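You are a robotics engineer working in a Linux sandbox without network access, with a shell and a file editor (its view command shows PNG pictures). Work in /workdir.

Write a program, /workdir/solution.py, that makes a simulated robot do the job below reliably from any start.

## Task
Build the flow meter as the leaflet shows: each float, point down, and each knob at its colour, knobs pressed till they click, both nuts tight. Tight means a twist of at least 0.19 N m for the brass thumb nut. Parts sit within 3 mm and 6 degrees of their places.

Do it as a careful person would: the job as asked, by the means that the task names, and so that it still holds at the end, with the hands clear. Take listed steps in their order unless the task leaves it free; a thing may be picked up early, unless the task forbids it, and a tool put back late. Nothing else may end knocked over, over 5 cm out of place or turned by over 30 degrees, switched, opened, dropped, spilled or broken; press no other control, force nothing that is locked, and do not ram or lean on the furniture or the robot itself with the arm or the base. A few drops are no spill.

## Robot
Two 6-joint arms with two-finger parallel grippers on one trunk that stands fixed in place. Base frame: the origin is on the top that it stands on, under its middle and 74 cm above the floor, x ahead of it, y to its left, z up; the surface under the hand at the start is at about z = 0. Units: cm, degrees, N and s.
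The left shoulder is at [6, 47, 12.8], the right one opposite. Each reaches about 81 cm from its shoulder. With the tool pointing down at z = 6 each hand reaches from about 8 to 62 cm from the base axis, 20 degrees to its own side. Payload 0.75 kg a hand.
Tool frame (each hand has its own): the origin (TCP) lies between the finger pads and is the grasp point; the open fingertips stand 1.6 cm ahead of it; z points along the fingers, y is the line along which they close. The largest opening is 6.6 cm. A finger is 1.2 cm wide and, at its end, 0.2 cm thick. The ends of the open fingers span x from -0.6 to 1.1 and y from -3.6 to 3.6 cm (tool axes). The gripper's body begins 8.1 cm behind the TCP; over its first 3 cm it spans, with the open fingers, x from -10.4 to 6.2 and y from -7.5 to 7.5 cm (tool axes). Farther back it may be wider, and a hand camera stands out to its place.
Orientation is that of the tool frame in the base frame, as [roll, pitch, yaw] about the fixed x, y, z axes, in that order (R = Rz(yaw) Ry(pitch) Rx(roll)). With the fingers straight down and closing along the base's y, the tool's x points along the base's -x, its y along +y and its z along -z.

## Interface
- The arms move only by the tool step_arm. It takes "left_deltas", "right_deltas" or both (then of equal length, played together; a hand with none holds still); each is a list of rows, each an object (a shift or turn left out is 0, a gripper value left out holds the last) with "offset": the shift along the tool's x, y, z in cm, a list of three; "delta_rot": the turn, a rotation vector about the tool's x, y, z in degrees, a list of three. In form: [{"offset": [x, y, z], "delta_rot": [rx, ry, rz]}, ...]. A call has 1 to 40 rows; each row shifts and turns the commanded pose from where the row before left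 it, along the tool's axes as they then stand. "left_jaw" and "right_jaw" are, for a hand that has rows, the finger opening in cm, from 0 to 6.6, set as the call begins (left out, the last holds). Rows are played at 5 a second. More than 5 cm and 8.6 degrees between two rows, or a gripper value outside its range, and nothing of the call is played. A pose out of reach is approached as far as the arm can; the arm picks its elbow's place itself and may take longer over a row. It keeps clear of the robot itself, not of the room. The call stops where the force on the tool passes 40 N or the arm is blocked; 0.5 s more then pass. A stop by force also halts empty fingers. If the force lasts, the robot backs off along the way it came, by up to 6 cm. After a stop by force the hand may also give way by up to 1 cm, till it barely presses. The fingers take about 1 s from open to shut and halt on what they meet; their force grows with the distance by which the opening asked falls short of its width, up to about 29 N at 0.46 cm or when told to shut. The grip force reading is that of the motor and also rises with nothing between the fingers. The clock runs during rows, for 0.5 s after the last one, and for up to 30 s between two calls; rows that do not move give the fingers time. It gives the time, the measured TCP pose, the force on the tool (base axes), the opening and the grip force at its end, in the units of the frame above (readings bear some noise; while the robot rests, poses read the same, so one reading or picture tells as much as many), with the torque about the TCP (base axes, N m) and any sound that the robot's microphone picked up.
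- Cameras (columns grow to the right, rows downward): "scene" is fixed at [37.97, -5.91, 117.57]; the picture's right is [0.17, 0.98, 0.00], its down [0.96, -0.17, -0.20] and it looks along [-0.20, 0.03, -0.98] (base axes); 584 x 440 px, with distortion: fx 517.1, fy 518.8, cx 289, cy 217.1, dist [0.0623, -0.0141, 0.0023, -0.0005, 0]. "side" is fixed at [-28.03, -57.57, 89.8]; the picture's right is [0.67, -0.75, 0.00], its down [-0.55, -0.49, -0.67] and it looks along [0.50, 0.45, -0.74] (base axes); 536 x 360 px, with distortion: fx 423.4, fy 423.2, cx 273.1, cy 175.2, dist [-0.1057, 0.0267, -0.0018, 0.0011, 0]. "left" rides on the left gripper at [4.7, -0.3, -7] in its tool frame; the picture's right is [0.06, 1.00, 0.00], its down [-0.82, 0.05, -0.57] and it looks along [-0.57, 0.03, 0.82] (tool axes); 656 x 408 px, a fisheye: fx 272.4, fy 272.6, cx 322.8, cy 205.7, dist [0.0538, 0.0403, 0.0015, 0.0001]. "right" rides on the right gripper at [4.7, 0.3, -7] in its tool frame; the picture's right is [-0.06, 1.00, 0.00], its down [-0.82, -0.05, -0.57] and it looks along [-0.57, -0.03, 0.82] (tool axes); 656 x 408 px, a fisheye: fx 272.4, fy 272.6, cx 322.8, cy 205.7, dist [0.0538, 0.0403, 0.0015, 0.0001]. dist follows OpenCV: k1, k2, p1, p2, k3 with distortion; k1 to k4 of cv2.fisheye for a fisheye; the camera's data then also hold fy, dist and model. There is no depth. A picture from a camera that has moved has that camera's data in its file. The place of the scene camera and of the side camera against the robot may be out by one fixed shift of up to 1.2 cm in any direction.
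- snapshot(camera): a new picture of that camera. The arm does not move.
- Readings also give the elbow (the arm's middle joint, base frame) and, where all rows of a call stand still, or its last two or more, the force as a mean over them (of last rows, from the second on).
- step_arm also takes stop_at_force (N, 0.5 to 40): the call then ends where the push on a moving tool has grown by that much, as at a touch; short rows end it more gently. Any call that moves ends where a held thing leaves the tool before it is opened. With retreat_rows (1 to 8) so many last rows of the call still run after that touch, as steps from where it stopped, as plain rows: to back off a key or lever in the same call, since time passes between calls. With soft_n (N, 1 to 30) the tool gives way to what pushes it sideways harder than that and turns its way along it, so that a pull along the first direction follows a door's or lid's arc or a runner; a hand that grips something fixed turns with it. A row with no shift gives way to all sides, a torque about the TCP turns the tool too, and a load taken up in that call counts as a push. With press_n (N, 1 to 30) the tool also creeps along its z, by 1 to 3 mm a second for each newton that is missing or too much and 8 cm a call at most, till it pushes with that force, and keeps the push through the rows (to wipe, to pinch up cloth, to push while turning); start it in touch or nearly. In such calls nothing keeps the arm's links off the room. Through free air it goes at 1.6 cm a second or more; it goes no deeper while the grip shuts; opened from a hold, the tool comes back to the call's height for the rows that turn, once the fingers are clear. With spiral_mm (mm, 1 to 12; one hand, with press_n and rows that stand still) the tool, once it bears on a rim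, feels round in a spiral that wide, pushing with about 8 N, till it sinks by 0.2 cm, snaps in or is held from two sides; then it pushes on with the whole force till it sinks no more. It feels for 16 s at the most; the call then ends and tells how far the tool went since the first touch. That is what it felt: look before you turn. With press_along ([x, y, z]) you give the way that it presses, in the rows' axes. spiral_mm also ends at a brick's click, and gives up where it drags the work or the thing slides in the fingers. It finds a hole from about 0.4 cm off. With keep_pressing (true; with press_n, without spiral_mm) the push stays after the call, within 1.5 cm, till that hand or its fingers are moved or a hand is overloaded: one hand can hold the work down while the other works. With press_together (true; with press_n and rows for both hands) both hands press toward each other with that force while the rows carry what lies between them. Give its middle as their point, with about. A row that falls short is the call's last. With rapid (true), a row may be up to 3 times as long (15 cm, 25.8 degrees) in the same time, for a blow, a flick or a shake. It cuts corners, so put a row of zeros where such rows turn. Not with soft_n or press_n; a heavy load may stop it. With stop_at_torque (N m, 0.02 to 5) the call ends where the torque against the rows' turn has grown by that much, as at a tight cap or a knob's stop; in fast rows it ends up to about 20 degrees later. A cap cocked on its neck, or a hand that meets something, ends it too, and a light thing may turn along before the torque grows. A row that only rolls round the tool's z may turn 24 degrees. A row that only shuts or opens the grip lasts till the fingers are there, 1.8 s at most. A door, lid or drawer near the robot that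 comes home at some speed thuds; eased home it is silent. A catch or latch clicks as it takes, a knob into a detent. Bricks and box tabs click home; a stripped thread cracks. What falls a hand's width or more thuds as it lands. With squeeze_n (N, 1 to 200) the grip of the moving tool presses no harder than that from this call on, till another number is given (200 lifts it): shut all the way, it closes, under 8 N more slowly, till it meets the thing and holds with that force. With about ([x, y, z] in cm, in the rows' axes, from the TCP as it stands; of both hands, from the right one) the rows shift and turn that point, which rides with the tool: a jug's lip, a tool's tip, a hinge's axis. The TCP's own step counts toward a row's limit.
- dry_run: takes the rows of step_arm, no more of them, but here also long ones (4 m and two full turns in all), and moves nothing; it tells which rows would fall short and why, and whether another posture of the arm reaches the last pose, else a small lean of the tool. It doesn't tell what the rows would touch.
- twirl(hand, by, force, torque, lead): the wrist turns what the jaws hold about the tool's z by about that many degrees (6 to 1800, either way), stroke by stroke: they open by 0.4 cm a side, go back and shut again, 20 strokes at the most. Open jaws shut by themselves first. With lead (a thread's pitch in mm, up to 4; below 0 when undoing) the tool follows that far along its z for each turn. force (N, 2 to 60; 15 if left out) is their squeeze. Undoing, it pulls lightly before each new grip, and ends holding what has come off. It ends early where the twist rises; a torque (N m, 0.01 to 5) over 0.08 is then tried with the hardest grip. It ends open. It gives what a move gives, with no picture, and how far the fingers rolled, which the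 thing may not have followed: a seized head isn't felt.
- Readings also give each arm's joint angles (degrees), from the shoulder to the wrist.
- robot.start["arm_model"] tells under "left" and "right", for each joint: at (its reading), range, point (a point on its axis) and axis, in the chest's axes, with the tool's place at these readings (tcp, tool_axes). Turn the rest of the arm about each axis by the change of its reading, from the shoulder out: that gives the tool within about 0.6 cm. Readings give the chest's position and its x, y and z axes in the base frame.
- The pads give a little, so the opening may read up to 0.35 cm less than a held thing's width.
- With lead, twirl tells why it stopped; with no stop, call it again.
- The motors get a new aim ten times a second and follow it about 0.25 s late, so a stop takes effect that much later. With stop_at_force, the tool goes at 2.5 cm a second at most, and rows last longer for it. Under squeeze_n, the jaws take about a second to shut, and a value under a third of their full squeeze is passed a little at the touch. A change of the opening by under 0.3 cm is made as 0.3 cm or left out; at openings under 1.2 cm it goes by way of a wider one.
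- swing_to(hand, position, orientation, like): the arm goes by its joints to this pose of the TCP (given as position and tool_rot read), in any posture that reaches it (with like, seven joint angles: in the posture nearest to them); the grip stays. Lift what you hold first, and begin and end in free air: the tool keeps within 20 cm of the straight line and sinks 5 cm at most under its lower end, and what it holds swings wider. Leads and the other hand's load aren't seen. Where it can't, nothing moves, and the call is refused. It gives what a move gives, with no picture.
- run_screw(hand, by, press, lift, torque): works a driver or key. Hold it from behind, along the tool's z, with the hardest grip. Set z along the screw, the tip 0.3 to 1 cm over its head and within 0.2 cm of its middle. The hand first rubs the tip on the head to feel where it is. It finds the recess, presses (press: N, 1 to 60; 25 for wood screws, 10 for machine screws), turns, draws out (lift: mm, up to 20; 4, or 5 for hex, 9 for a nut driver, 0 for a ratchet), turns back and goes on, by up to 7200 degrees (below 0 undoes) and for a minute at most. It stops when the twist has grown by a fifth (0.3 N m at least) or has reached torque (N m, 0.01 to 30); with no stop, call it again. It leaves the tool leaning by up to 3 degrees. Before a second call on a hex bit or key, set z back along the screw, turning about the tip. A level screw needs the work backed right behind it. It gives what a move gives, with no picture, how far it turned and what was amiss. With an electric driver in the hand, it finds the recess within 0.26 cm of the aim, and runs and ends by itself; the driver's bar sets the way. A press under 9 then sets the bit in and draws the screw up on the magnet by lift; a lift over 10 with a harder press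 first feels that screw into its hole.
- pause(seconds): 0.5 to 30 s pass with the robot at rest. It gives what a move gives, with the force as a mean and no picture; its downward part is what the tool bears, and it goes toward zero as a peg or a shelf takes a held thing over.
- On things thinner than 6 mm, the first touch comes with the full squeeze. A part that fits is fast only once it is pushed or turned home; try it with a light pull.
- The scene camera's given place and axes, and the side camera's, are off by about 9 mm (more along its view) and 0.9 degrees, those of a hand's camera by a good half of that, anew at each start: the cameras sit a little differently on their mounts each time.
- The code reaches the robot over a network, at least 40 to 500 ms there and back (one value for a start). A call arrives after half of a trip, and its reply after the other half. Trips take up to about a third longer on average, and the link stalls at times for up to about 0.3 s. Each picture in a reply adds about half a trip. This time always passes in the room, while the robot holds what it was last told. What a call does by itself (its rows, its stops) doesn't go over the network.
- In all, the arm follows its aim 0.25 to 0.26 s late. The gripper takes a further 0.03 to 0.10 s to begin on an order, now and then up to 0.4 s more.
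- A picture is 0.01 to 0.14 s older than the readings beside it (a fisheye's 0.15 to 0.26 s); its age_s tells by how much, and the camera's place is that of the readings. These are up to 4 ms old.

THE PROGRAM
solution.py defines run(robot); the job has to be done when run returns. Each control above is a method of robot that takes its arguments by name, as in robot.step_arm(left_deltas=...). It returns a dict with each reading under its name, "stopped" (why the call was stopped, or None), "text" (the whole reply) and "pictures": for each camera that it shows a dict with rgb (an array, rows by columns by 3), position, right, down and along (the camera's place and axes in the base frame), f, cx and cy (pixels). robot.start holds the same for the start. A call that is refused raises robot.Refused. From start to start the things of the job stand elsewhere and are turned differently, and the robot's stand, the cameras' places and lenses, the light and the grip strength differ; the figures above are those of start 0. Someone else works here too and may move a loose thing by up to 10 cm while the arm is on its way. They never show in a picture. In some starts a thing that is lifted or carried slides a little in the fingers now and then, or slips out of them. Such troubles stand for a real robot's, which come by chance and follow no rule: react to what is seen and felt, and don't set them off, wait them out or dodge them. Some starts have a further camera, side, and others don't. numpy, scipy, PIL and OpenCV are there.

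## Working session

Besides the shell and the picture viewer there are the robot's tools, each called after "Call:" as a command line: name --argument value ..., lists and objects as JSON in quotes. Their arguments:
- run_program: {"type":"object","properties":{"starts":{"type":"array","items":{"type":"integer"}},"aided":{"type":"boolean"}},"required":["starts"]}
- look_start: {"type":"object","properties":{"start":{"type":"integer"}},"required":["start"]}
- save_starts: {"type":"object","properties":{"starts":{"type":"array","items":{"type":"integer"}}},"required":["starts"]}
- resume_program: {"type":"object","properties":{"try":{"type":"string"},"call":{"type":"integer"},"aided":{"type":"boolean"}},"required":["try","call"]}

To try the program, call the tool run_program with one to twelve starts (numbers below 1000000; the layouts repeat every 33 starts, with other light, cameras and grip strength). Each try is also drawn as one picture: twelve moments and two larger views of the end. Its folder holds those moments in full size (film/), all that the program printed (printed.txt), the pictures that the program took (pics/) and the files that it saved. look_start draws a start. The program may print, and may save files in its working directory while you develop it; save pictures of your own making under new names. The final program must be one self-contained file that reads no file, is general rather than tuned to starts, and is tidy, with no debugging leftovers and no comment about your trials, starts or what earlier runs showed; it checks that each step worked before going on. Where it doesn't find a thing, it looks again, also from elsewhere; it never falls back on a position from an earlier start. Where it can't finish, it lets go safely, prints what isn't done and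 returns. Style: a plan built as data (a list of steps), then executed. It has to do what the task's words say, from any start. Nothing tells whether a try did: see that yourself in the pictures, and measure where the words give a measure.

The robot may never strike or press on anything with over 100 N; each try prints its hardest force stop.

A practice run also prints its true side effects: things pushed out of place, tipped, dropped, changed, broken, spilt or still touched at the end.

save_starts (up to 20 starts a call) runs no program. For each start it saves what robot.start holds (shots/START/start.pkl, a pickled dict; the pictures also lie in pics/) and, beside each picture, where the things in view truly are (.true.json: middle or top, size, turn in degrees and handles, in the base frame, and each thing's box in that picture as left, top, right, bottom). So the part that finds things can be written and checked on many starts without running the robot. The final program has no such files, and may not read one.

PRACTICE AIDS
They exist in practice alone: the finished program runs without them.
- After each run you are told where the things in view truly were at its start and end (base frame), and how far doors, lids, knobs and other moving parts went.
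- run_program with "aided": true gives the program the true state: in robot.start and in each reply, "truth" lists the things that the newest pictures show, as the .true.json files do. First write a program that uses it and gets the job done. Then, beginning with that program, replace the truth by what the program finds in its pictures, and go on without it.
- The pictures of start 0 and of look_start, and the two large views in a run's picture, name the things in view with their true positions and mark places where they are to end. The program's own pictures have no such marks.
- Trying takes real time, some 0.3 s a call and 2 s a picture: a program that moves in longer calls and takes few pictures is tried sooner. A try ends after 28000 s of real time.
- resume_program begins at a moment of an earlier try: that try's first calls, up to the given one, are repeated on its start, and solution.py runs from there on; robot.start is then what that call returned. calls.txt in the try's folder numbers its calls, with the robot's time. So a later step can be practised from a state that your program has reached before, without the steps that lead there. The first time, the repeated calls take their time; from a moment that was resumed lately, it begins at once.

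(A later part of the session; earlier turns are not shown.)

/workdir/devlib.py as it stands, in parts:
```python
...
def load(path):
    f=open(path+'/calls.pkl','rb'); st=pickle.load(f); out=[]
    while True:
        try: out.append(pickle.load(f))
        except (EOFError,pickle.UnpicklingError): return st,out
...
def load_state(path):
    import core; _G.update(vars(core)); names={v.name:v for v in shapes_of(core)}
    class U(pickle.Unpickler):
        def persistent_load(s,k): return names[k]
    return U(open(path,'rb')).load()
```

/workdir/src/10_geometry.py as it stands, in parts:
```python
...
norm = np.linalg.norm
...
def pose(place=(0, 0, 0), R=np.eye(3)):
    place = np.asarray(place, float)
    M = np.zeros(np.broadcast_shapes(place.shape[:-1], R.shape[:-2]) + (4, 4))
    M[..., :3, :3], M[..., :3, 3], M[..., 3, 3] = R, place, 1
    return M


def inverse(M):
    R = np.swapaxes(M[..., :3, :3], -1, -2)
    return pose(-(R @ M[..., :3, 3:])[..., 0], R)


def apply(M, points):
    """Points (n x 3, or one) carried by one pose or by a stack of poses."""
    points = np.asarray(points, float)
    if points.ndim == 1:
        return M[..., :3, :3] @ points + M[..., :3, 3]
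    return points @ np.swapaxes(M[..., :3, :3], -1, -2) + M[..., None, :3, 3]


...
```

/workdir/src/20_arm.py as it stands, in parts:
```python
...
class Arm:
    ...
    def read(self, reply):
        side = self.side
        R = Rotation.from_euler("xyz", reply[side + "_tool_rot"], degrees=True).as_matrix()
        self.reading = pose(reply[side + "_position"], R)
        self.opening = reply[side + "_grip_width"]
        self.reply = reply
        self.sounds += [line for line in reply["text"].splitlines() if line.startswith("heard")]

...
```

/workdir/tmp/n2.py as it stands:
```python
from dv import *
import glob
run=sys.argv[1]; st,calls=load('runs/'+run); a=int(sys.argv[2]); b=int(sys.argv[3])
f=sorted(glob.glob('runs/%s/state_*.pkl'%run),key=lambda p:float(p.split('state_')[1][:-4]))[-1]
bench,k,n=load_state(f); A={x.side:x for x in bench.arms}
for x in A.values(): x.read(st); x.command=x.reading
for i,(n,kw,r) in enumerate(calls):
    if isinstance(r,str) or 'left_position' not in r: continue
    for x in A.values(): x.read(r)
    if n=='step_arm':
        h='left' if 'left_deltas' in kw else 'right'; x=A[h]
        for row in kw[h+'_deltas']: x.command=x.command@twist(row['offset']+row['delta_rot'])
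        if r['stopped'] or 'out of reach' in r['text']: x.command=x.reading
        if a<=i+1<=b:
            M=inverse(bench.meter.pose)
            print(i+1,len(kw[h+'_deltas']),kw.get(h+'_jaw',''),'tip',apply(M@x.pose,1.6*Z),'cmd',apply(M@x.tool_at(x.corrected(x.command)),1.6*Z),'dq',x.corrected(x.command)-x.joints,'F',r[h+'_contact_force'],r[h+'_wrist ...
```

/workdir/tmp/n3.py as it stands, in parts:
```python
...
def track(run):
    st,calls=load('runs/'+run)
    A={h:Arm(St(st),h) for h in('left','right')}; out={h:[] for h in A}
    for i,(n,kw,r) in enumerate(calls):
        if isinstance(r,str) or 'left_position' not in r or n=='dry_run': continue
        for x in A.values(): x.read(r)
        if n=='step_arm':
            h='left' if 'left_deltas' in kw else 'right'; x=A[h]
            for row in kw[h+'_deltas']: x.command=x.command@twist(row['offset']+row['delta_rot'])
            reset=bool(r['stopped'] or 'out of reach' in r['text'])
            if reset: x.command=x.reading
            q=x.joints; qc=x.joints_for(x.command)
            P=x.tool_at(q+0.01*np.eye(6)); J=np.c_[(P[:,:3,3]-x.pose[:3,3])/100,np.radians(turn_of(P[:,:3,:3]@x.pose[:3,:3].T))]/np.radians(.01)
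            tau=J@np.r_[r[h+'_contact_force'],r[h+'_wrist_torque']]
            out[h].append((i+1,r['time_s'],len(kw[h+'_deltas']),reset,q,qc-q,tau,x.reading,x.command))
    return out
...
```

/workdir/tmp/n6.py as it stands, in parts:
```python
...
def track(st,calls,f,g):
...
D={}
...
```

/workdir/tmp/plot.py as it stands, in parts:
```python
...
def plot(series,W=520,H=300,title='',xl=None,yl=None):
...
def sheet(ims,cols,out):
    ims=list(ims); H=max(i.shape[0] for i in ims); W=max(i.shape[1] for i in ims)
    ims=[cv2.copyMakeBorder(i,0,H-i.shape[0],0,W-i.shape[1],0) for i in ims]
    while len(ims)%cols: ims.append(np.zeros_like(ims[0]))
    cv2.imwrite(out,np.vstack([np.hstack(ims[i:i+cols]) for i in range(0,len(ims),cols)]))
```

```bash
cd /workdir && cat > tmp/n7.py <<'E'
exec(open('tmp/n6.py').read().split('I=lambda')[0])
I=lambda v:v; o2=lambda v:v.round(2)
H={'o2':(o2,I),'rad3':(o2,lambda v:np.degrees(np.radians(v).round(3))),'rad4':(o2,lambda v:np.degrees(np.radians(v).round(4))),'r2':(o2,lambda v:v.round(2)),'r3':(o2,lambda v:v.round(3))}
ims=[]
for k,(f,g) in H.items():
    print(k,end=': ')
    for run in D:
        o=track(*D[run],f,g)
        for h in o:
            d=np.array(o[h]); m=np.median(d[-60:] if (run,h)!=('021_start5','right') else d[175:200],0); print(m[[0,1,3,4,5]],end=' ')
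            if k in('o2','rad4'):
                sm=lambda v: ndimage.median_filter(v,9); n=np.arange(len(d))
                ims.append(plot([(n,sm(d[:,j])) for j in (0,1,5)],title=f'{k} {run} {h} x y yaw',W=390,H=250))
    print()
sheet(ims,4,'tmp/a.png')
E
python3 tmp/n7.py
```

```text
o2: [0.06 0.26 0.14 0.06 0.27] [-0.09  0.08  0.83 -0.58 -0.42] [-0.02  0.07 -0.45  0.43 -0.68] [-0.43  0.09  0.71  0.69 -0.41] 
rad3: [-0.06  0.24  1.53 -0.93  3.45] [-0.02 -0.02  0.53  0.04  0.32] [-0.01 -0.06 -0.84  0.89  1.06] [-0.58 -0.09  0.87  1.38  1.21] 
rad4: [ 0.05  0.28  0.02 -0.06 -0.05] [-0.08  0.08  0.92 -0.52 -0.67] [-0.    0.06 -0.36  0.33 -0.98] [-0.39  0.08  0.8   0.57 -0.63] 
r2: [ 0.03  0.26  0.36  0.14 -0.25] [-0.1   0.08  0.89 -0.61 -0.41] [-0.01  0.07 -0.6   0.67 -0.19] [-0.43  0.07  0.5   0.94 -0.22] 
r3: [0.06 0.26 0.14 0.03 0.32] [-0.08  0.08  0.82 -0.58 -0.42] [-0.02  0.07 -0.44  0.44 -0.72] [-0.42  0.09  0.7   0.72 -0.43] 
```

View /workdir/tmp/a.png

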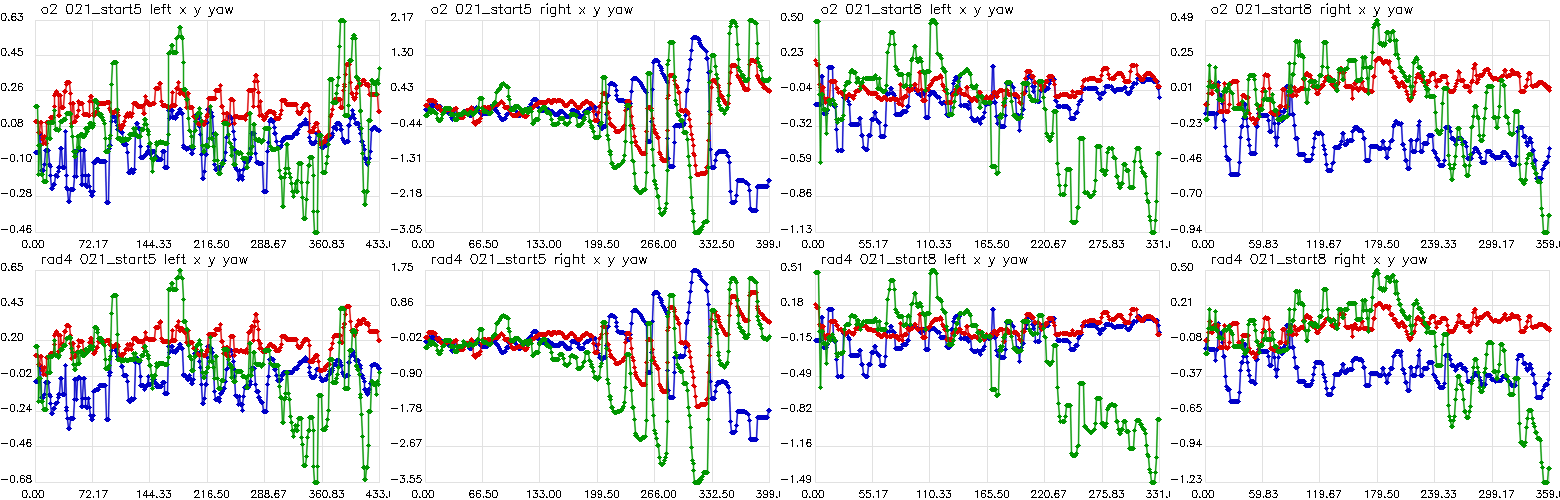

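```bash
cd /workdir && sed -i "s/twist(row\['offset'\]+row\['delta_rot'\])/twist([*np.round(row['offset'],2),*row['delta_rot']])/" tmp/n2.py tmp/n3.py && python3 tmp/n2.py 021_start5 884 950 | awk 'NR%3==0' ; sed -n '/STEP 3 /,$p' runs/021_start1/log.txt | cut -c1-190; cat runs/021_start1/printed.txt
```

```text
886 3  tip [-0.29 -8.62 13.92] cmd [-0.3  -8.46 15.52] dq [ 0.2  -1.22 -0.95 -0.28  0.47  0.31] F [4.2, 5.9, -0.3] 0.01
889 1 0.0 tip [-0.09 -8.68 14.22] cmd [-0.13 -8.42 15.72] dq [ 0.25 -1.08 -1.   -0.19  0.29  0.33] F [0.8, 1.3, -0.2] 0.04
892 5  tip [ 0.   -8.54 14.18] cmd [-0.13 -8.42 15.72] dq [ 0.21 -0.98 -1.26 -0.06  0.99  0.53] F [5.1, 6.7, 0.4] 0.09
895 5  tip [ 0.08 -8.65 14.21] cmd [-0.13 -8.42 15.72] dq [ 0.32 -0.97 -1.21  0.    0.8   0.66] F [4.5, 4.9, -0.1] 0.06
898 1 3.34 tip [-0.16 -8.7  14.19] cmd [-0.13 -8.42 15.72] dq [ 0.26 -1.02 -1.16 -0.32  0.32  0.49] F [1.4, 1.1, -0.8] 0.06
901 3  tip [-0.09 -8.61 14.32] cmd [-0.21 -8.45 15.72] dq [ 0.29 -1.19 -0.64 -0.23  0.29  0.24] F [3.9, 7.6, 1.6] 0.05
904 5  tip [-0.13 -8.58 14.15] cmd [-0.21 -8.48 15.62] dq [ 0.24 -1.06 -0.98 -0.26  0.7   0.63] F [3.8, 5.9, -0.1] 0.14
907 5  tip [ 0.06 -8.53 14.14] cmd [-0.21 -8.48 15.62] dq [ 0.26 -0.98 -1.15  0.04  1.25  0.56] F [5.4, 6.5, -0.7] 0.09
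910 5  tip [ 0.08 -8.73 14.09] cmd [-0.21 -8.48 15.62] dq [ 0.39 -0.96 -1.29  0.06  0.96  0.46] F [1.4, -0.3, -0.1] 0.09
913 40  tip [-0.05 -8.75 14.12] cmd [-0.03 -8.62 15.24] dq [ 0.11 -0.7  -0.94 -0.14  0.51 -0.51] F [3.5, 6.0, 2.4] -0.08
916 3  tip [-0.2  -8.76 14.23] cmd [-0.23 -8.57 15.59] dq [ 0.23 -0.96 -0.95 -0.24  0.42  0.22] F [2.2, 4.2, -1.6] 0.1
919 5  tip [-0.13 -8.61 14.02] cmd [-0.21 -8.57 15.43] dq [ 0.16 -1.07 -0.87 -0.19  0.75  0.67] F [4.6, 7.1, -1.4] 0.1
922 5  tip [ 0.05 -8.54 13.97] cmd [-0.21 -8.57 15.43] dq [ 0.2  -1.01 -1.07  0.06  1.34  0.53] F [8.1, 10.9, 0.3] 0.06
925 5  tip [ 0.04 -8.72 13.94] cmd [-0.21 -8.57 15.43] dq [ 0.29 -0.89 -1.33  0.05  1.17  0.47] F [7.2, 9.4, 0.4] 0.08
928 40  tip [ 0.01 -9.04 13.72] cmd [-0.06 -8.82 14.98] dq [ 0.29 -0.71 -1.2  -0.24  0.72 -0.3 ] F [1.0, 0.2, -0.8] -0.06
931 3  tip [-0.28 -9.04 13.78] cmd [-0.37 -8.9  14.99] dq [ 0.24 -0.98 -0.65 -0.19  0.35  0.55] F [3.7, 6.0, 2.2] 0.05
934 3  tip [-0.29 -8.94 13.73] cmd [-0.29 -8.78 14.58] dq [ 0.16 -0.59 -0.61 -0.17  0.18  0.63] F [4.3, 5.8, 6.5] 0.08
937 3  tip [-0.29 -8.94 13.73] cmd [-0.23 -8.84 14.38] dq [ 0.01 -0.41 -0.54 -0.02  0.2   0.47] F [3.1, 4.9, 7.4] 0.13
940 5  tip [-0.28 -8.32 13.7 ] cmd [-0.23 -8.84 14.38] dq [-0.26 -0.39 -0.63 -0.2   1.7   0.92] F [8.6, 14.5, 3.2] 0.14
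943 5  tip [ 0.31 -8.52 13.73] cmd [-0.23 -8.84 14.38] dq [ 0.23 -0.38 -0.59  0.22  2.03  0.89] F [7.0, 8.5, 0.0] 0.16
946 5  tip [ 0.04 -8.98 13.71] cmd [-0.23 -8.84 14.38] dq [ 0.38 -0.4  -0.6  -0.08  0.62  1.06] F [5.0, 5.2, 5.7] 0.2
949 4  tip [ 0.57 -9.23 13.72] cmd [ 0.1  -8.88 14.06] dq [ 0.61  0.17 -0.94  0.07  0.77 -0.82] F [1.4, 1.0, 4.0] -0.14
 208   408 STEP 3 real 284
 209   408 sleeve left cost 3.5 final True lean 30 30 at [ 33.13 -12.21   4.97] opening 2.7
 212   416   rack 0.96/86 [ 0.06 -0.06 -0.05  0.02 -0.01  0.  ]
 212   416   sleeve 0.73/43 [ 0.08  0.04 -0.05 -0.02 -0.33  0.  ]
 216   421   rack 0.94/70 [ 0.11 -0.1  -0.03  0.02 -0.    0.08]
 216   421   sleeve 0.74/43 [ 0.12  0.03 -0.04 -0.02 -0.09  0.08]
 217   423   grip off [ 0.01  0.05 -0.13 -0.08  0.25  0.34] width 1.14 force 33.3
 221   430   load 0.77/53 [ 0.01  0.01  0.01 -0.07 -0.84  0.04] w 1.13 | err [-0.01 -0.07  0.08] tilt 2/1
 221   430   load 0.77/53 [ 0.05  0.01 -0.05 -0.08 -1.29  0.05] w 1.13 | err [-0.04 -0.03  0.11] tilt 2/1
 221   430   meter 0.95/119 [ 0.04  0.   -0.02  0.05  0.    0.04]
 224   434   load 0.76/52 [ 0.01  0.   -0.01  0.03 -0.15 -0.02] w 1.13 | err [-0.01 -0.06  0.02] tilt 1/0
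 224   434   load 0.76/52 [ 0.05  0.   -0.05  0.03 -0.49 -0.02] w 1.13 | err [-0.03 -0.04  0.04] tilt 1/0
 224   434   meter 0.96/136 [ 0.02 -0.02  0.    0.02  0.    0.08]
 231   444   settled [ 0.02 -0.04 11.87  0.04 -0.02] F [-0.9, 0.7, 1.2] 1.13 
 233   447   plunged [ 0.17 -0.   10.73 -0.11 -0.02] F [2.0, -0.9, 1.5] 1.12 
 235   452   push 5 [ 0.08  0.02 -0.03 -0.1   0.06] F [1.3, -0.4, 6.3] 1.12 
 236   453   push 12 [ 0.02  0.01 -0.05 -0.17  0.2 ] F [0.7, 0.8, 16.0] 1.12 
 237   454   push 16 [-0.03 -0.05 -0.05 -0.51  0.44] F [3.8, -2.8, 15.8] 1.12 
 238   456   release [-0.03 -0.03 -0.04 -0.51  0.53] F [-1.7, 1.2, 1.0] 1.12 
 242   460   seat 0.74/50 [ 0.05 -0.01 -0.04 -0.3  -0.2  -0.  ] | err [-0.   -0.02 -0.01] tilt 0/0
 242   460 STEP 4 real 328
 243   460 sleeve right cost 1.3 final True lean 15 15 at [ 34.9  -29.72   4.97] opening 2.7
 247   471   rack 0.92/89 [ 0.05  0.01 -0.    0.   -0.   -0.03]
 247   471   sleeve 0.76/45 [ 0.05 -0.01 -0.   -0.17 -0.12 -0.03]
 252   477   rack 0.92/86 [ 0.1   0.03 -0.02  0.02 -0.01  0.04]
 252   477   sleeve 0.69/41 [ 0.1  -0.01 -0.02  0.06 -0.47  0.04]
 253   479   grip off [ 0.2  -0.15  0.08 -0.25 -0.63 -0.18] width 1.13 force 32.6
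 257   488   load 0.47/31 [ 0.05  0.01  0.07 -0.07 -0.03  0.01] w 1.11 | err [0.03 0.05 1.33] tilt 1/1
 257   488   load 0.56/38 [ 0.57  0.01  0.81  0.07 -1.67 -0.03] w 1.11 | err [-0.08 -0.18  0.5 ] tilt 1/1
 257   488   meter 0.93/215 [ 0.01 -0.02  0.01 -0.09 -0.   -0.03]
 260   492   load 0.52/35 [-0.06  0.01 -0.01  0.09  0.55 -0.03] w 1.11 | err [0.08 0.08 1.3 ] tilt 1/1
 260   492   load 0.55/36 [-0.14  0.    0.11  0.07  1.68 -0.02] w 1.11 | err [0.11 0.13 1.21] tilt 2/1
 260   492   meter 0.93/213 [ 0.02 -0.04 -0.03 -0.12  0.   -0.05]
 269   505   settled [-0.51  0.17 10.17 -0.13  2.62] F [1.4, -0.1, 0.0] 1.12 
 270   506   plunged [-0.14  0.17  9.53 -0.07  1.52] F [5.6, 10.2, 3.0] 1.12 
 272   511   push 5 [ 0.38  0.07  1.18  0.17 -1.59] F [2.4, 2.7, 14.7] 1.11 
 273   512   push 12 [ 0.37  0.07  1.18  0.17 -1.59] F [2.3, 2.9, 20.7] 1.11 
 274   514   push 16 [ 0.25  0.06  1.03  0.26 -1.48] F [4.3, 5.2, 22.2] 1.12 
 275   515 TROUBLE sleeve: the sleeve does not go all the way down
 280   526 TROUBLE sleeve: the right arm stopped: stopped in row 10 (right hand): the arm was blocked; the commanded pose is now the measured one
 284   530 TROUBLE sleeve: no sleeve is to be seen
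 353   670 stock sleeve missing [ 35.01 -29.67   4.94] tilt 1 | err [  2.99 -31.11  -2.76] tilt 1/0
 353   670 stock head bar loose [ 23.36 -10.61   0.8 ] tilt 0 | err [ 0.05 -0.05 -0.  ] tilt 0/0
 353   670 stock red float loose [33.9  33.98  2.64] tilt 0 | err [-0.11 -0.06  0.04] tilt 0/0
 353   670 stock yellow float loose [32.84 22.61  1.13] tilt 0 | err [-0.08 -0.03  0.03] tilt 0/0
 353   670 stock blue float loose [31.3  38.18  1.17] tilt 0 | err [-0.12 -0.06  0.07] tilt 0/0
 353   670 stock stopper loose [ 19.3  -32.94   2.42] tilt 0 | err [0.19 0.02 0.12] tilt 0/0
 353   670 stock stopper loose [ 16.5  -12.26   2.36] tilt 0 | err [ 0.08 -0.    0.06] tilt 0/0
 353   670 stock stopper loose [ 43.5  -12.4    2.32] tilt 0 | err [0.18 0.16 0.02] tilt 0/0
 353   670 stock nut loose [ 21.95 -27.14   0.71] tilt 0
 353   670 stock nut loose [ 27.33 -41.16   0.74] tilt 0
 353   670 TROUBLE sleeve: no sleeve is to be seen
 423   823 stock sleeve missing [ 35.01 -29.67   4.94] tilt 1 | err [  2.99 -31.11  -2.76] tilt 1/0
 423   823 stock head bar loose [ 23.44 -10.48   0.8 ] tilt 0 | err [0.13 0.08 0.  ] tilt 0/0
 423   823 stock red float loose [33.9  33.97  2.62] tilt 0 | err [-0.12 -0.07  0.02] tilt 0/0
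 423   823 stock yellow float loose [32.84 22.64  1.16] tilt 0 | err [-0.08  0.    0.06] tilt 0/0
 423   823 stock blue float loose [31.25 38.19  1.07] tilt 0 | err [-0.17 -0.05 -0.03] tilt 0/0
 423   823 stock stopper loose [ 19.29 -32.9    2.38] tilt 0 | err [0.18 0.06 0.08] tilt 0/0
 423   823 stock stopper loose [ 16.52 -12.26   2.44] tilt 0 | err [ 0.1  -0.    0.14] tilt 0/0
 423   823 stock stopper loose [ 43.45 -12.45   2.38] tilt 0 | err [0.13 0.11 0.08] tilt 0/0
 423   823 stock nut loose [ 27.32 -41.15   0.71] tilt 0
 423   823 stock nut loose [ 21.94 -27.12   0.73] tilt 0
 423   823 TROUBLE sleeve: no sleeve is to be seen
 492   973 stock sleeve missing [ 35.01 -29.67   4.94] tilt 1 | err [  2.99 -31.11  -2.76] tilt 1/0
 492   973 stock head bar loose [ 23.45 -10.53   0.8 ] tilt 0 | err [0.13 0.03 0.  ] tilt 0/0
 492   973 stock red float loose [33.92 33.9   2.59] tilt 1 | err [-0.1  -0.14 -0.01] tilt 1/0
 492   973 stock yellow float loose [32.87 22.63  1.14] tilt 0 | err [-0.04 -0.01  0.04] tilt 0/0
 492   973 stock blue float loose [31.3  38.14  1.13] tilt 0 | err [-0.11 -0.1   0.03] tilt 0/0
 492   973 stock stopper loose [ 19.31 -32.94   2.44] tilt 0 | err [0.2  0.02 0.14] tilt 0/0
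 492   973 stock stopper loose [ 16.52 -12.25   2.39] tilt 0 | err [0.11 0.01 0.09] tilt 0/0
 492   973 stock stopper loose [ 43.41 -12.47   2.46] tilt 0 | err [0.09 0.09 0.16] tilt 0/0
 492   973 stock nut loose [ 21.95 -27.14   0.72] tilt 0
 492   973 stock nut loose [ 27.32 -41.17   0.78] tilt 0
 492   973 TROUBLE sleeve: no sleeve is to be seen
 561  1121 stock sleeve missing [ 35.01 -29.67   4.94] tilt 1 | err [  2.99 -31.11  -2.76] tilt 1/0
 561  1121 stock head bar loose [ 23.39 -10.61   0.8 ] tilt 0 | err [ 0.07 -0.05  0.  ] tilt 0/0
 561  1121 stock red float loose [33.9  33.96  2.62] tilt 0 | err [-0.12 -0.08  0.02] tilt 0/0
 561  1121 stock yellow float loose [32.83 22.62  1.24] tilt 0 | err [-0.09 -0.02  0.14] tilt 0/0
 561  1121 stock blue float loose [31.3  38.19  1.25] tilt 1 | err [-0.11 -0.05  0.15] tilt 1/0
 561  1121 stock stopper loose [ 19.28 -32.96   2.41] tilt 0 | err [ 0.17 -0.    0.11] tilt 0/0
 561  1121 stock stopper loose [ 16.5  -12.25   2.38] tilt 0 | err [0.08 0.01 0.08] tilt 0/0
 561  1121 stock stopper loose [ 43.46 -12.49   2.4 ] tilt 0 | err [0.14 0.07 0.1 ] tilt 0/0
 561  1121 stock nut loose [ 27.31 -41.16   0.75] tilt 0
 561  1121 stock nut loose [ 21.93 -27.14   0.72] tilt 0
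 561  1121 TROUBLE sleeve: no sleeve is to be seen
 629  1266 stock sleeve missing [ 35.01 -29.67   4.94] tilt 1 | err [  2.99 -31.11  -2.76] tilt 1/0
 629  1266 stock head bar loose [ 23.47 -10.54   0.8 ] tilt 0 | err [ 0.16  0.02 -0.  ] tilt 0/0
 629  1266 stock red float loose [33.91 33.96  2.62] tilt 0 | err [-0.1  -0.08  0.02] tilt 0/0
 629  1266 stock yellow float loose [32.83 22.63  1.13] tilt 0 | err [-0.08 -0.01  0.03] tilt 0/0
 629  1266 stock blue float loose [31.29 38.18  1.24] tilt 1 | err [-0.13 -0.06  0.14] tilt 1/0
 629  1266 stock stopper loose [ 19.31 -32.94   2.44] tilt 0 | err [0.19 0.02 0.14] tilt 0/0
 629  1266 stock stopper loose [ 43.48 -12.42   2.35] tilt 0 | err [0.17 0.14 0.05] tilt 0/0
 629  1266 stock stopper loose [ 16.52 -12.25   2.43] tilt 0 | err [0.11 0.01 0.13] tilt 0/0
 629  1266 stock nut loose [ 27.3  -41.17   0.67] tilt 0
 629  1266 stock nut loose [ 21.96 -27.12   0.75] tilt 0
 629  1266 TROUBLE sleeve: no sleeve is to be seen
 630  1281 END real 834
sleeve: the sleeve does not go all the way down
sleeve: the right arm stopped: stopped in row 10 (right hand): the arm was blocked; the commanded pose is now the measured one
sleeve: no sleeve is to be seen
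sleeve: no sleeve is to be seen
sleeve: no sleeve is to be seen
sleeve: no sleeve is to be seen
sleeve: no sleeve is to be seen
sleeve: no sleeve is to be seen
Stopped, because no sleeve is to be seen. Not done: sleeve, tube, tube, tube, red float, yellow float, blue float, stopper, stopper, stopper, backing plate, head bar, nut, nut.
```

```bash
cd /workdir && cat > tmp/s1.py <<'E'
from dv import *
import glob
run=sys.argv[1]; st,calls=load('runs/'+run); a=int(sys.argv[2]); b=int(sys.argv[3]); h=sys.argv[4]; name=sys.argv[5]
f=sorted(glob.glob('runs/%s/state_*.pkl'%run),key=lambda p:float(p.split('state_')[1][:-4]))[-1]
bench,k,n=load_state(f); x={x.side:x for x in bench.arms}[h]
for i,(n,kw,r) in enumerate(calls):
    if isinstance(r,str) or 'left_position' not in r or not a<=i+1<=b: continue
    x.read(r); T=[t for t in r.get('truth') or [] if name in t['name'] and 'holder' not in t['name']]
    t=min(T,key=lambda t:norm(x.pose[:3,3]-t['centre'])) if T else None
    extra=[l for l in r['text'].splitlines() if not l.startswith(('left','right','chest','time_s'))]
    print(i+1,n,len(kw.get(h+'_deltas',[])),r['time_s'],'tcp',x.pose[:3,3],'w',x.opening,r[h+'_gripper_force'],t and (t['centre'],t.get('tilt'),'in tool',apply(inverse(x.pose),t['centre'])),*extra)
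E
python3 tmp/s1.py 021_start1 252 282 right sleeve; grep -n -B3 -A16 "TROUBLE yellow" runs/021_start8/log.txt | cut -c1-170
```

```text
253 step_arm 1 478.9 tcp [ 34.68 -29.76   8.81] w 1.13 32.6 ([34.7, -29.7, 4.9], 1, 'in tool', array([0.96, 0.03, 3.79]))
254 step_arm 7 481.1 tcp [ 34.44 -29.88  13.58] w 1.11 33.0 ([34.4, -29.8, 8.3], 0, 'in tool', array([1.31, 0.06, 5.11]))
255 step_arm 24 486.7 tcp [32.21  1.1  25.47] w 1.11 32.8 ([32.3, 1.2, 20.2], 1, 'in tool', array([1.14, 0.03, 5.15]))
256 pause 0 488.0 tcp [32.21  1.11 25.48] w 1.11 33.0 ([32.3, 1.2, 20.2], 1, 'in tool', array([1.15, 0.02, 5.16]))
258 step_arm 4 490.2 tcp [32.24  1.29 24.32] w 1.11 33.0 ([32.4, 1.4, 19.1], 1, 'in tool', array([ 1.14, -0.04,  5.1 ]))
259 pause 0 491.5 tcp [32.24  1.29 24.32] w 1.11 32.8 ([32.4, 1.4, 19.1], 1, 'in tool', array([ 1.14, -0.04,  5.1 ]))
261 step_arm 3 493.4 tcp [32.11  1.13 24.34] w 1.11 33.5 ([32.2, 1.4, 19.1], 1, 'in tool', array([1.15, 0.09, 5.12]))
262 step_arm 3 494.8 tcp [32.08  1.02 24.36] w 1.11 33.4 ([32.2, 1.3, 19.1], 2, 'in tool', array([1.17, 0.05, 5.13]))
263 step_arm 3 496.2 tcp [32.1   0.98 24.35] w 1.11 33.5 ([32.2, 1.3, 19.1], 2, 'in tool', array([1.12, 0.09, 5.14]))
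264 step_arm 3 497.5 tcp [32.12  1.02 24.35] w 1.11 33.5 ([32.2, 1.3, 19.1], 2, 'in tool', array([1.14, 0.08, 5.14]))
265 step_arm 3 498.9 tcp [32.09  1.15 24.31] w 1.12 33.3 ([32.2, 1.4, 19.1], 1, 'in tool', array([1.15, 0.03, 5.09]))
266 step_arm 3 500.5 tcp [32.14  1.17 24.3 ] w 1.11 33.0 ([32.2, 1.4, 19.1], 1, 'in tool', array([1.21, 0.07, 5.06]))
267 step_arm 3 502.0 tcp [32.13  1.13 24.28] w 1.11 33.3 ([32.2, 1.4, 19.1], 1, 'in tool', array([1.18, 0.08, 5.05]))
268 step_arm 3 503.7 tcp [31.76  1.21 21.6 ] w 1.12 33.1 ([31.9, 1.4, 16.4], 2, 'in tool', array([ 0.88, -0.03,  5.13]))
269 step_arm 3 505.1 tcp [31.7   1.14 21.81] w 1.12 33.2 ([31.9, 1.4, 16.6], 2, 'in tool', array([ 0.78, -0.03,  5.16]))
270 step_arm 3 506.4 tcp [31.83  1.32 21.17] w 1.12 32.8 ([31.9, 1.4, 16.0], 1, 'in tool', array([ 1.09, -0.02,  5.05]))
271 step_arm 12 509.6 tcp [31.98  1.32 12.81] w 1.12 32.8 ([32.0, 1.5, 7.7], 0, 'in tool', array([1.26, 0.06, 4.96]))
272 step_arm 3 511.0 tcp [31.97  1.31 12.8 ] w 1.11 33.0 ([32.0, 1.5, 7.7], 0, 'in tool', array([1.26, 0.06, 4.95]))
273 step_arm 3 512.4 tcp [31.96  1.3  12.8 ] w 1.11 33.1 ([32.0, 1.5, 7.7], 0, 'in tool', array([1.25, 0.06, 4.95]))
274 step_arm 3 513.7 tcp [31.93  1.19 12.65] w 1.12 32.5 ([32.0, 1.4, 7.7], 1, 'in tool', array([1.18, 0.03, 4.81]))
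275 step_arm 3 515.1 tcp [31.92  1.21 12.64] w 1.12 33.2 ([32.0, 1.4, 7.7], 1, 'in tool', array([1.19, 0.01, 4.8 ]))
276 pause 0 516.3 tcp [31.91  1.21 12.64] w 1.11 33.0 ([32.0, 1.4, 7.7], 1, 'in tool', array([ 1.18, -0.01,  4.8 ]))
277 step_arm 0 517.5 tcp [31.93  1.26 12.62] w 1.12 33.1 ([32.0, 1.4, 7.7], 0, 'in tool', array([ 1.23, -0.02,  4.77]))
278 pause 0 518.8 tcp [31.95  1.29 12.61] w 1.12 32.7 ([32.0, 1.5, 7.7], 0, 'in tool', array([1.19, 0.03, 4.77]))
279 step_arm 16 522.8 tcp [31.88  1.27 23.63] w 1.11 33.4 ([31.9, 1.4, 18.7], 0, 'in tool', array([1.17, 0.02, 4.79]))
280 step_arm 15 525.5 tcp [29.21  1.12 21.57] w 0.0 25.7 ([32.0, 1.4, 10.0], 0, 'in tool', array([ 3.16, -1.79, 11.34])) stops so far: 1 stopped in row 10 (right hand): the arm was blocked; the commanded pose is now the measured one
281 pause 0 526.8 tcp [30.93  0.39 21.88] w 0.0 26.0 ([32.0, 1.4, 7.7], 0, 'in tool', array([ 3.73,  0.39, 13.75])) stops so far: 1
282 step_arm 0 527.9 tcp [30.93  0.4  21.9 ] w 0.0 26.0 ([32.0, 1.4, 7.7], 0, 'in tool', array([ 3.74,  0.39, 13.77])) stops so far: 1
190- 412   773 yellow float left cost 1.1 final True lean 0 0 at [15.76 11.73  1.82] opening 2.7
191- 415   781   yellow float 0.61/22 [ 0.02  0.05 -0.01  0.01 -0.01  0.  ] | err [-0.07 -0.13  0.11] tilt 0/0
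192- 420   788   yellow float 0.42/15 [-0.04  0.01 -0.01 -0.02 -0.01  0.  ] | err [-0.03 -0.13  0.1 ] tilt 0/0
193: 420   788 TROUBLE yellow float: the yellow float is not where it was
194- 488   918 stock head bar loose [  6.59 -28.42   0.8 ] tilt 0 | err [ 0.05 -0.12 -0.  ] tilt 0/0
195- 488   918 stock yellow float loose [15.77 11.73  1.76] tilt 0 | err [-0.07 -0.07  0.06] tilt 0/0
196- 488   918 stock blue float loose [15.75 32.39  1.18] tilt 0 | err [-0.29 -0.12  0.08] tilt 0/0
197- 488   918 stock stopper loose [30.69 -9.65  2.41] tilt 0 | err [0.05 0.04 0.11] tilt 0/0
198- 488   918 stock stopper loose [ 22.51 -42.58   2.42] tilt 0 | err [0.27 0.01 0.12] tilt 0/0
199- 488   918 stock stopper loose [  7.18 -12.75   2.29] tilt 0 | err [ 0.04 -0.05 -0.01] tilt 0/0
200- 488   918 stock nut loose [ 26.56 -40.79   0.72] tilt 0
201- 488   918 stock nut loose [ 16.43 -36.3    0.76] tilt 0
202- 489   918 yellow float left cost 1.2 final True lean 8 8 at [15.77 11.73  1.76] opening 2.7
203- 493   944   yellow float 0.82/29 [ 0.05  0.03 -0.03 -0.01 -0.05  0.  ] | err [-0.03 -0.12  0.03] tilt 0/0
204- 498   950   yellow float 0.62/22 [ 0.04 -0.02 -0.03  0.04 -0.03 -0.  ] | err [-0.03 -0.16 -0.01] tilt 0/0
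205- 499   952   grip off [ 0.01  0.03  0.06  0.08 -0.03  0.06] width 1.11 force 32.6
206- 503   959   load 0.74/16 [-0.04 -0.    0.09  0.   -1.28 -0.  ] w 1.11 | err [ 0.15 -0.09 -0.1 ] tilt 1/1
207- 503   959   load 0.97/17 [-0.03  0.    0.11 -0.   -3.41 -0.  ] w 1.11 | err [ 0.17 -0.11 -0.13] tilt 3/1
208- 506   963   load 0.88/16 [ 0.    0.    0.02 -0.   -0.2  -0.  ] w 1.11 | err [ 0.09 -0.19 -0.2 ] tilt 0/4
209- 506   963   load 0.88/16 [ 0.    0.    0.02 -0.   -0.44 -0.  ] w 1.11 | err [ 0.09 -0.19 -0.21] tilt 0/4
```

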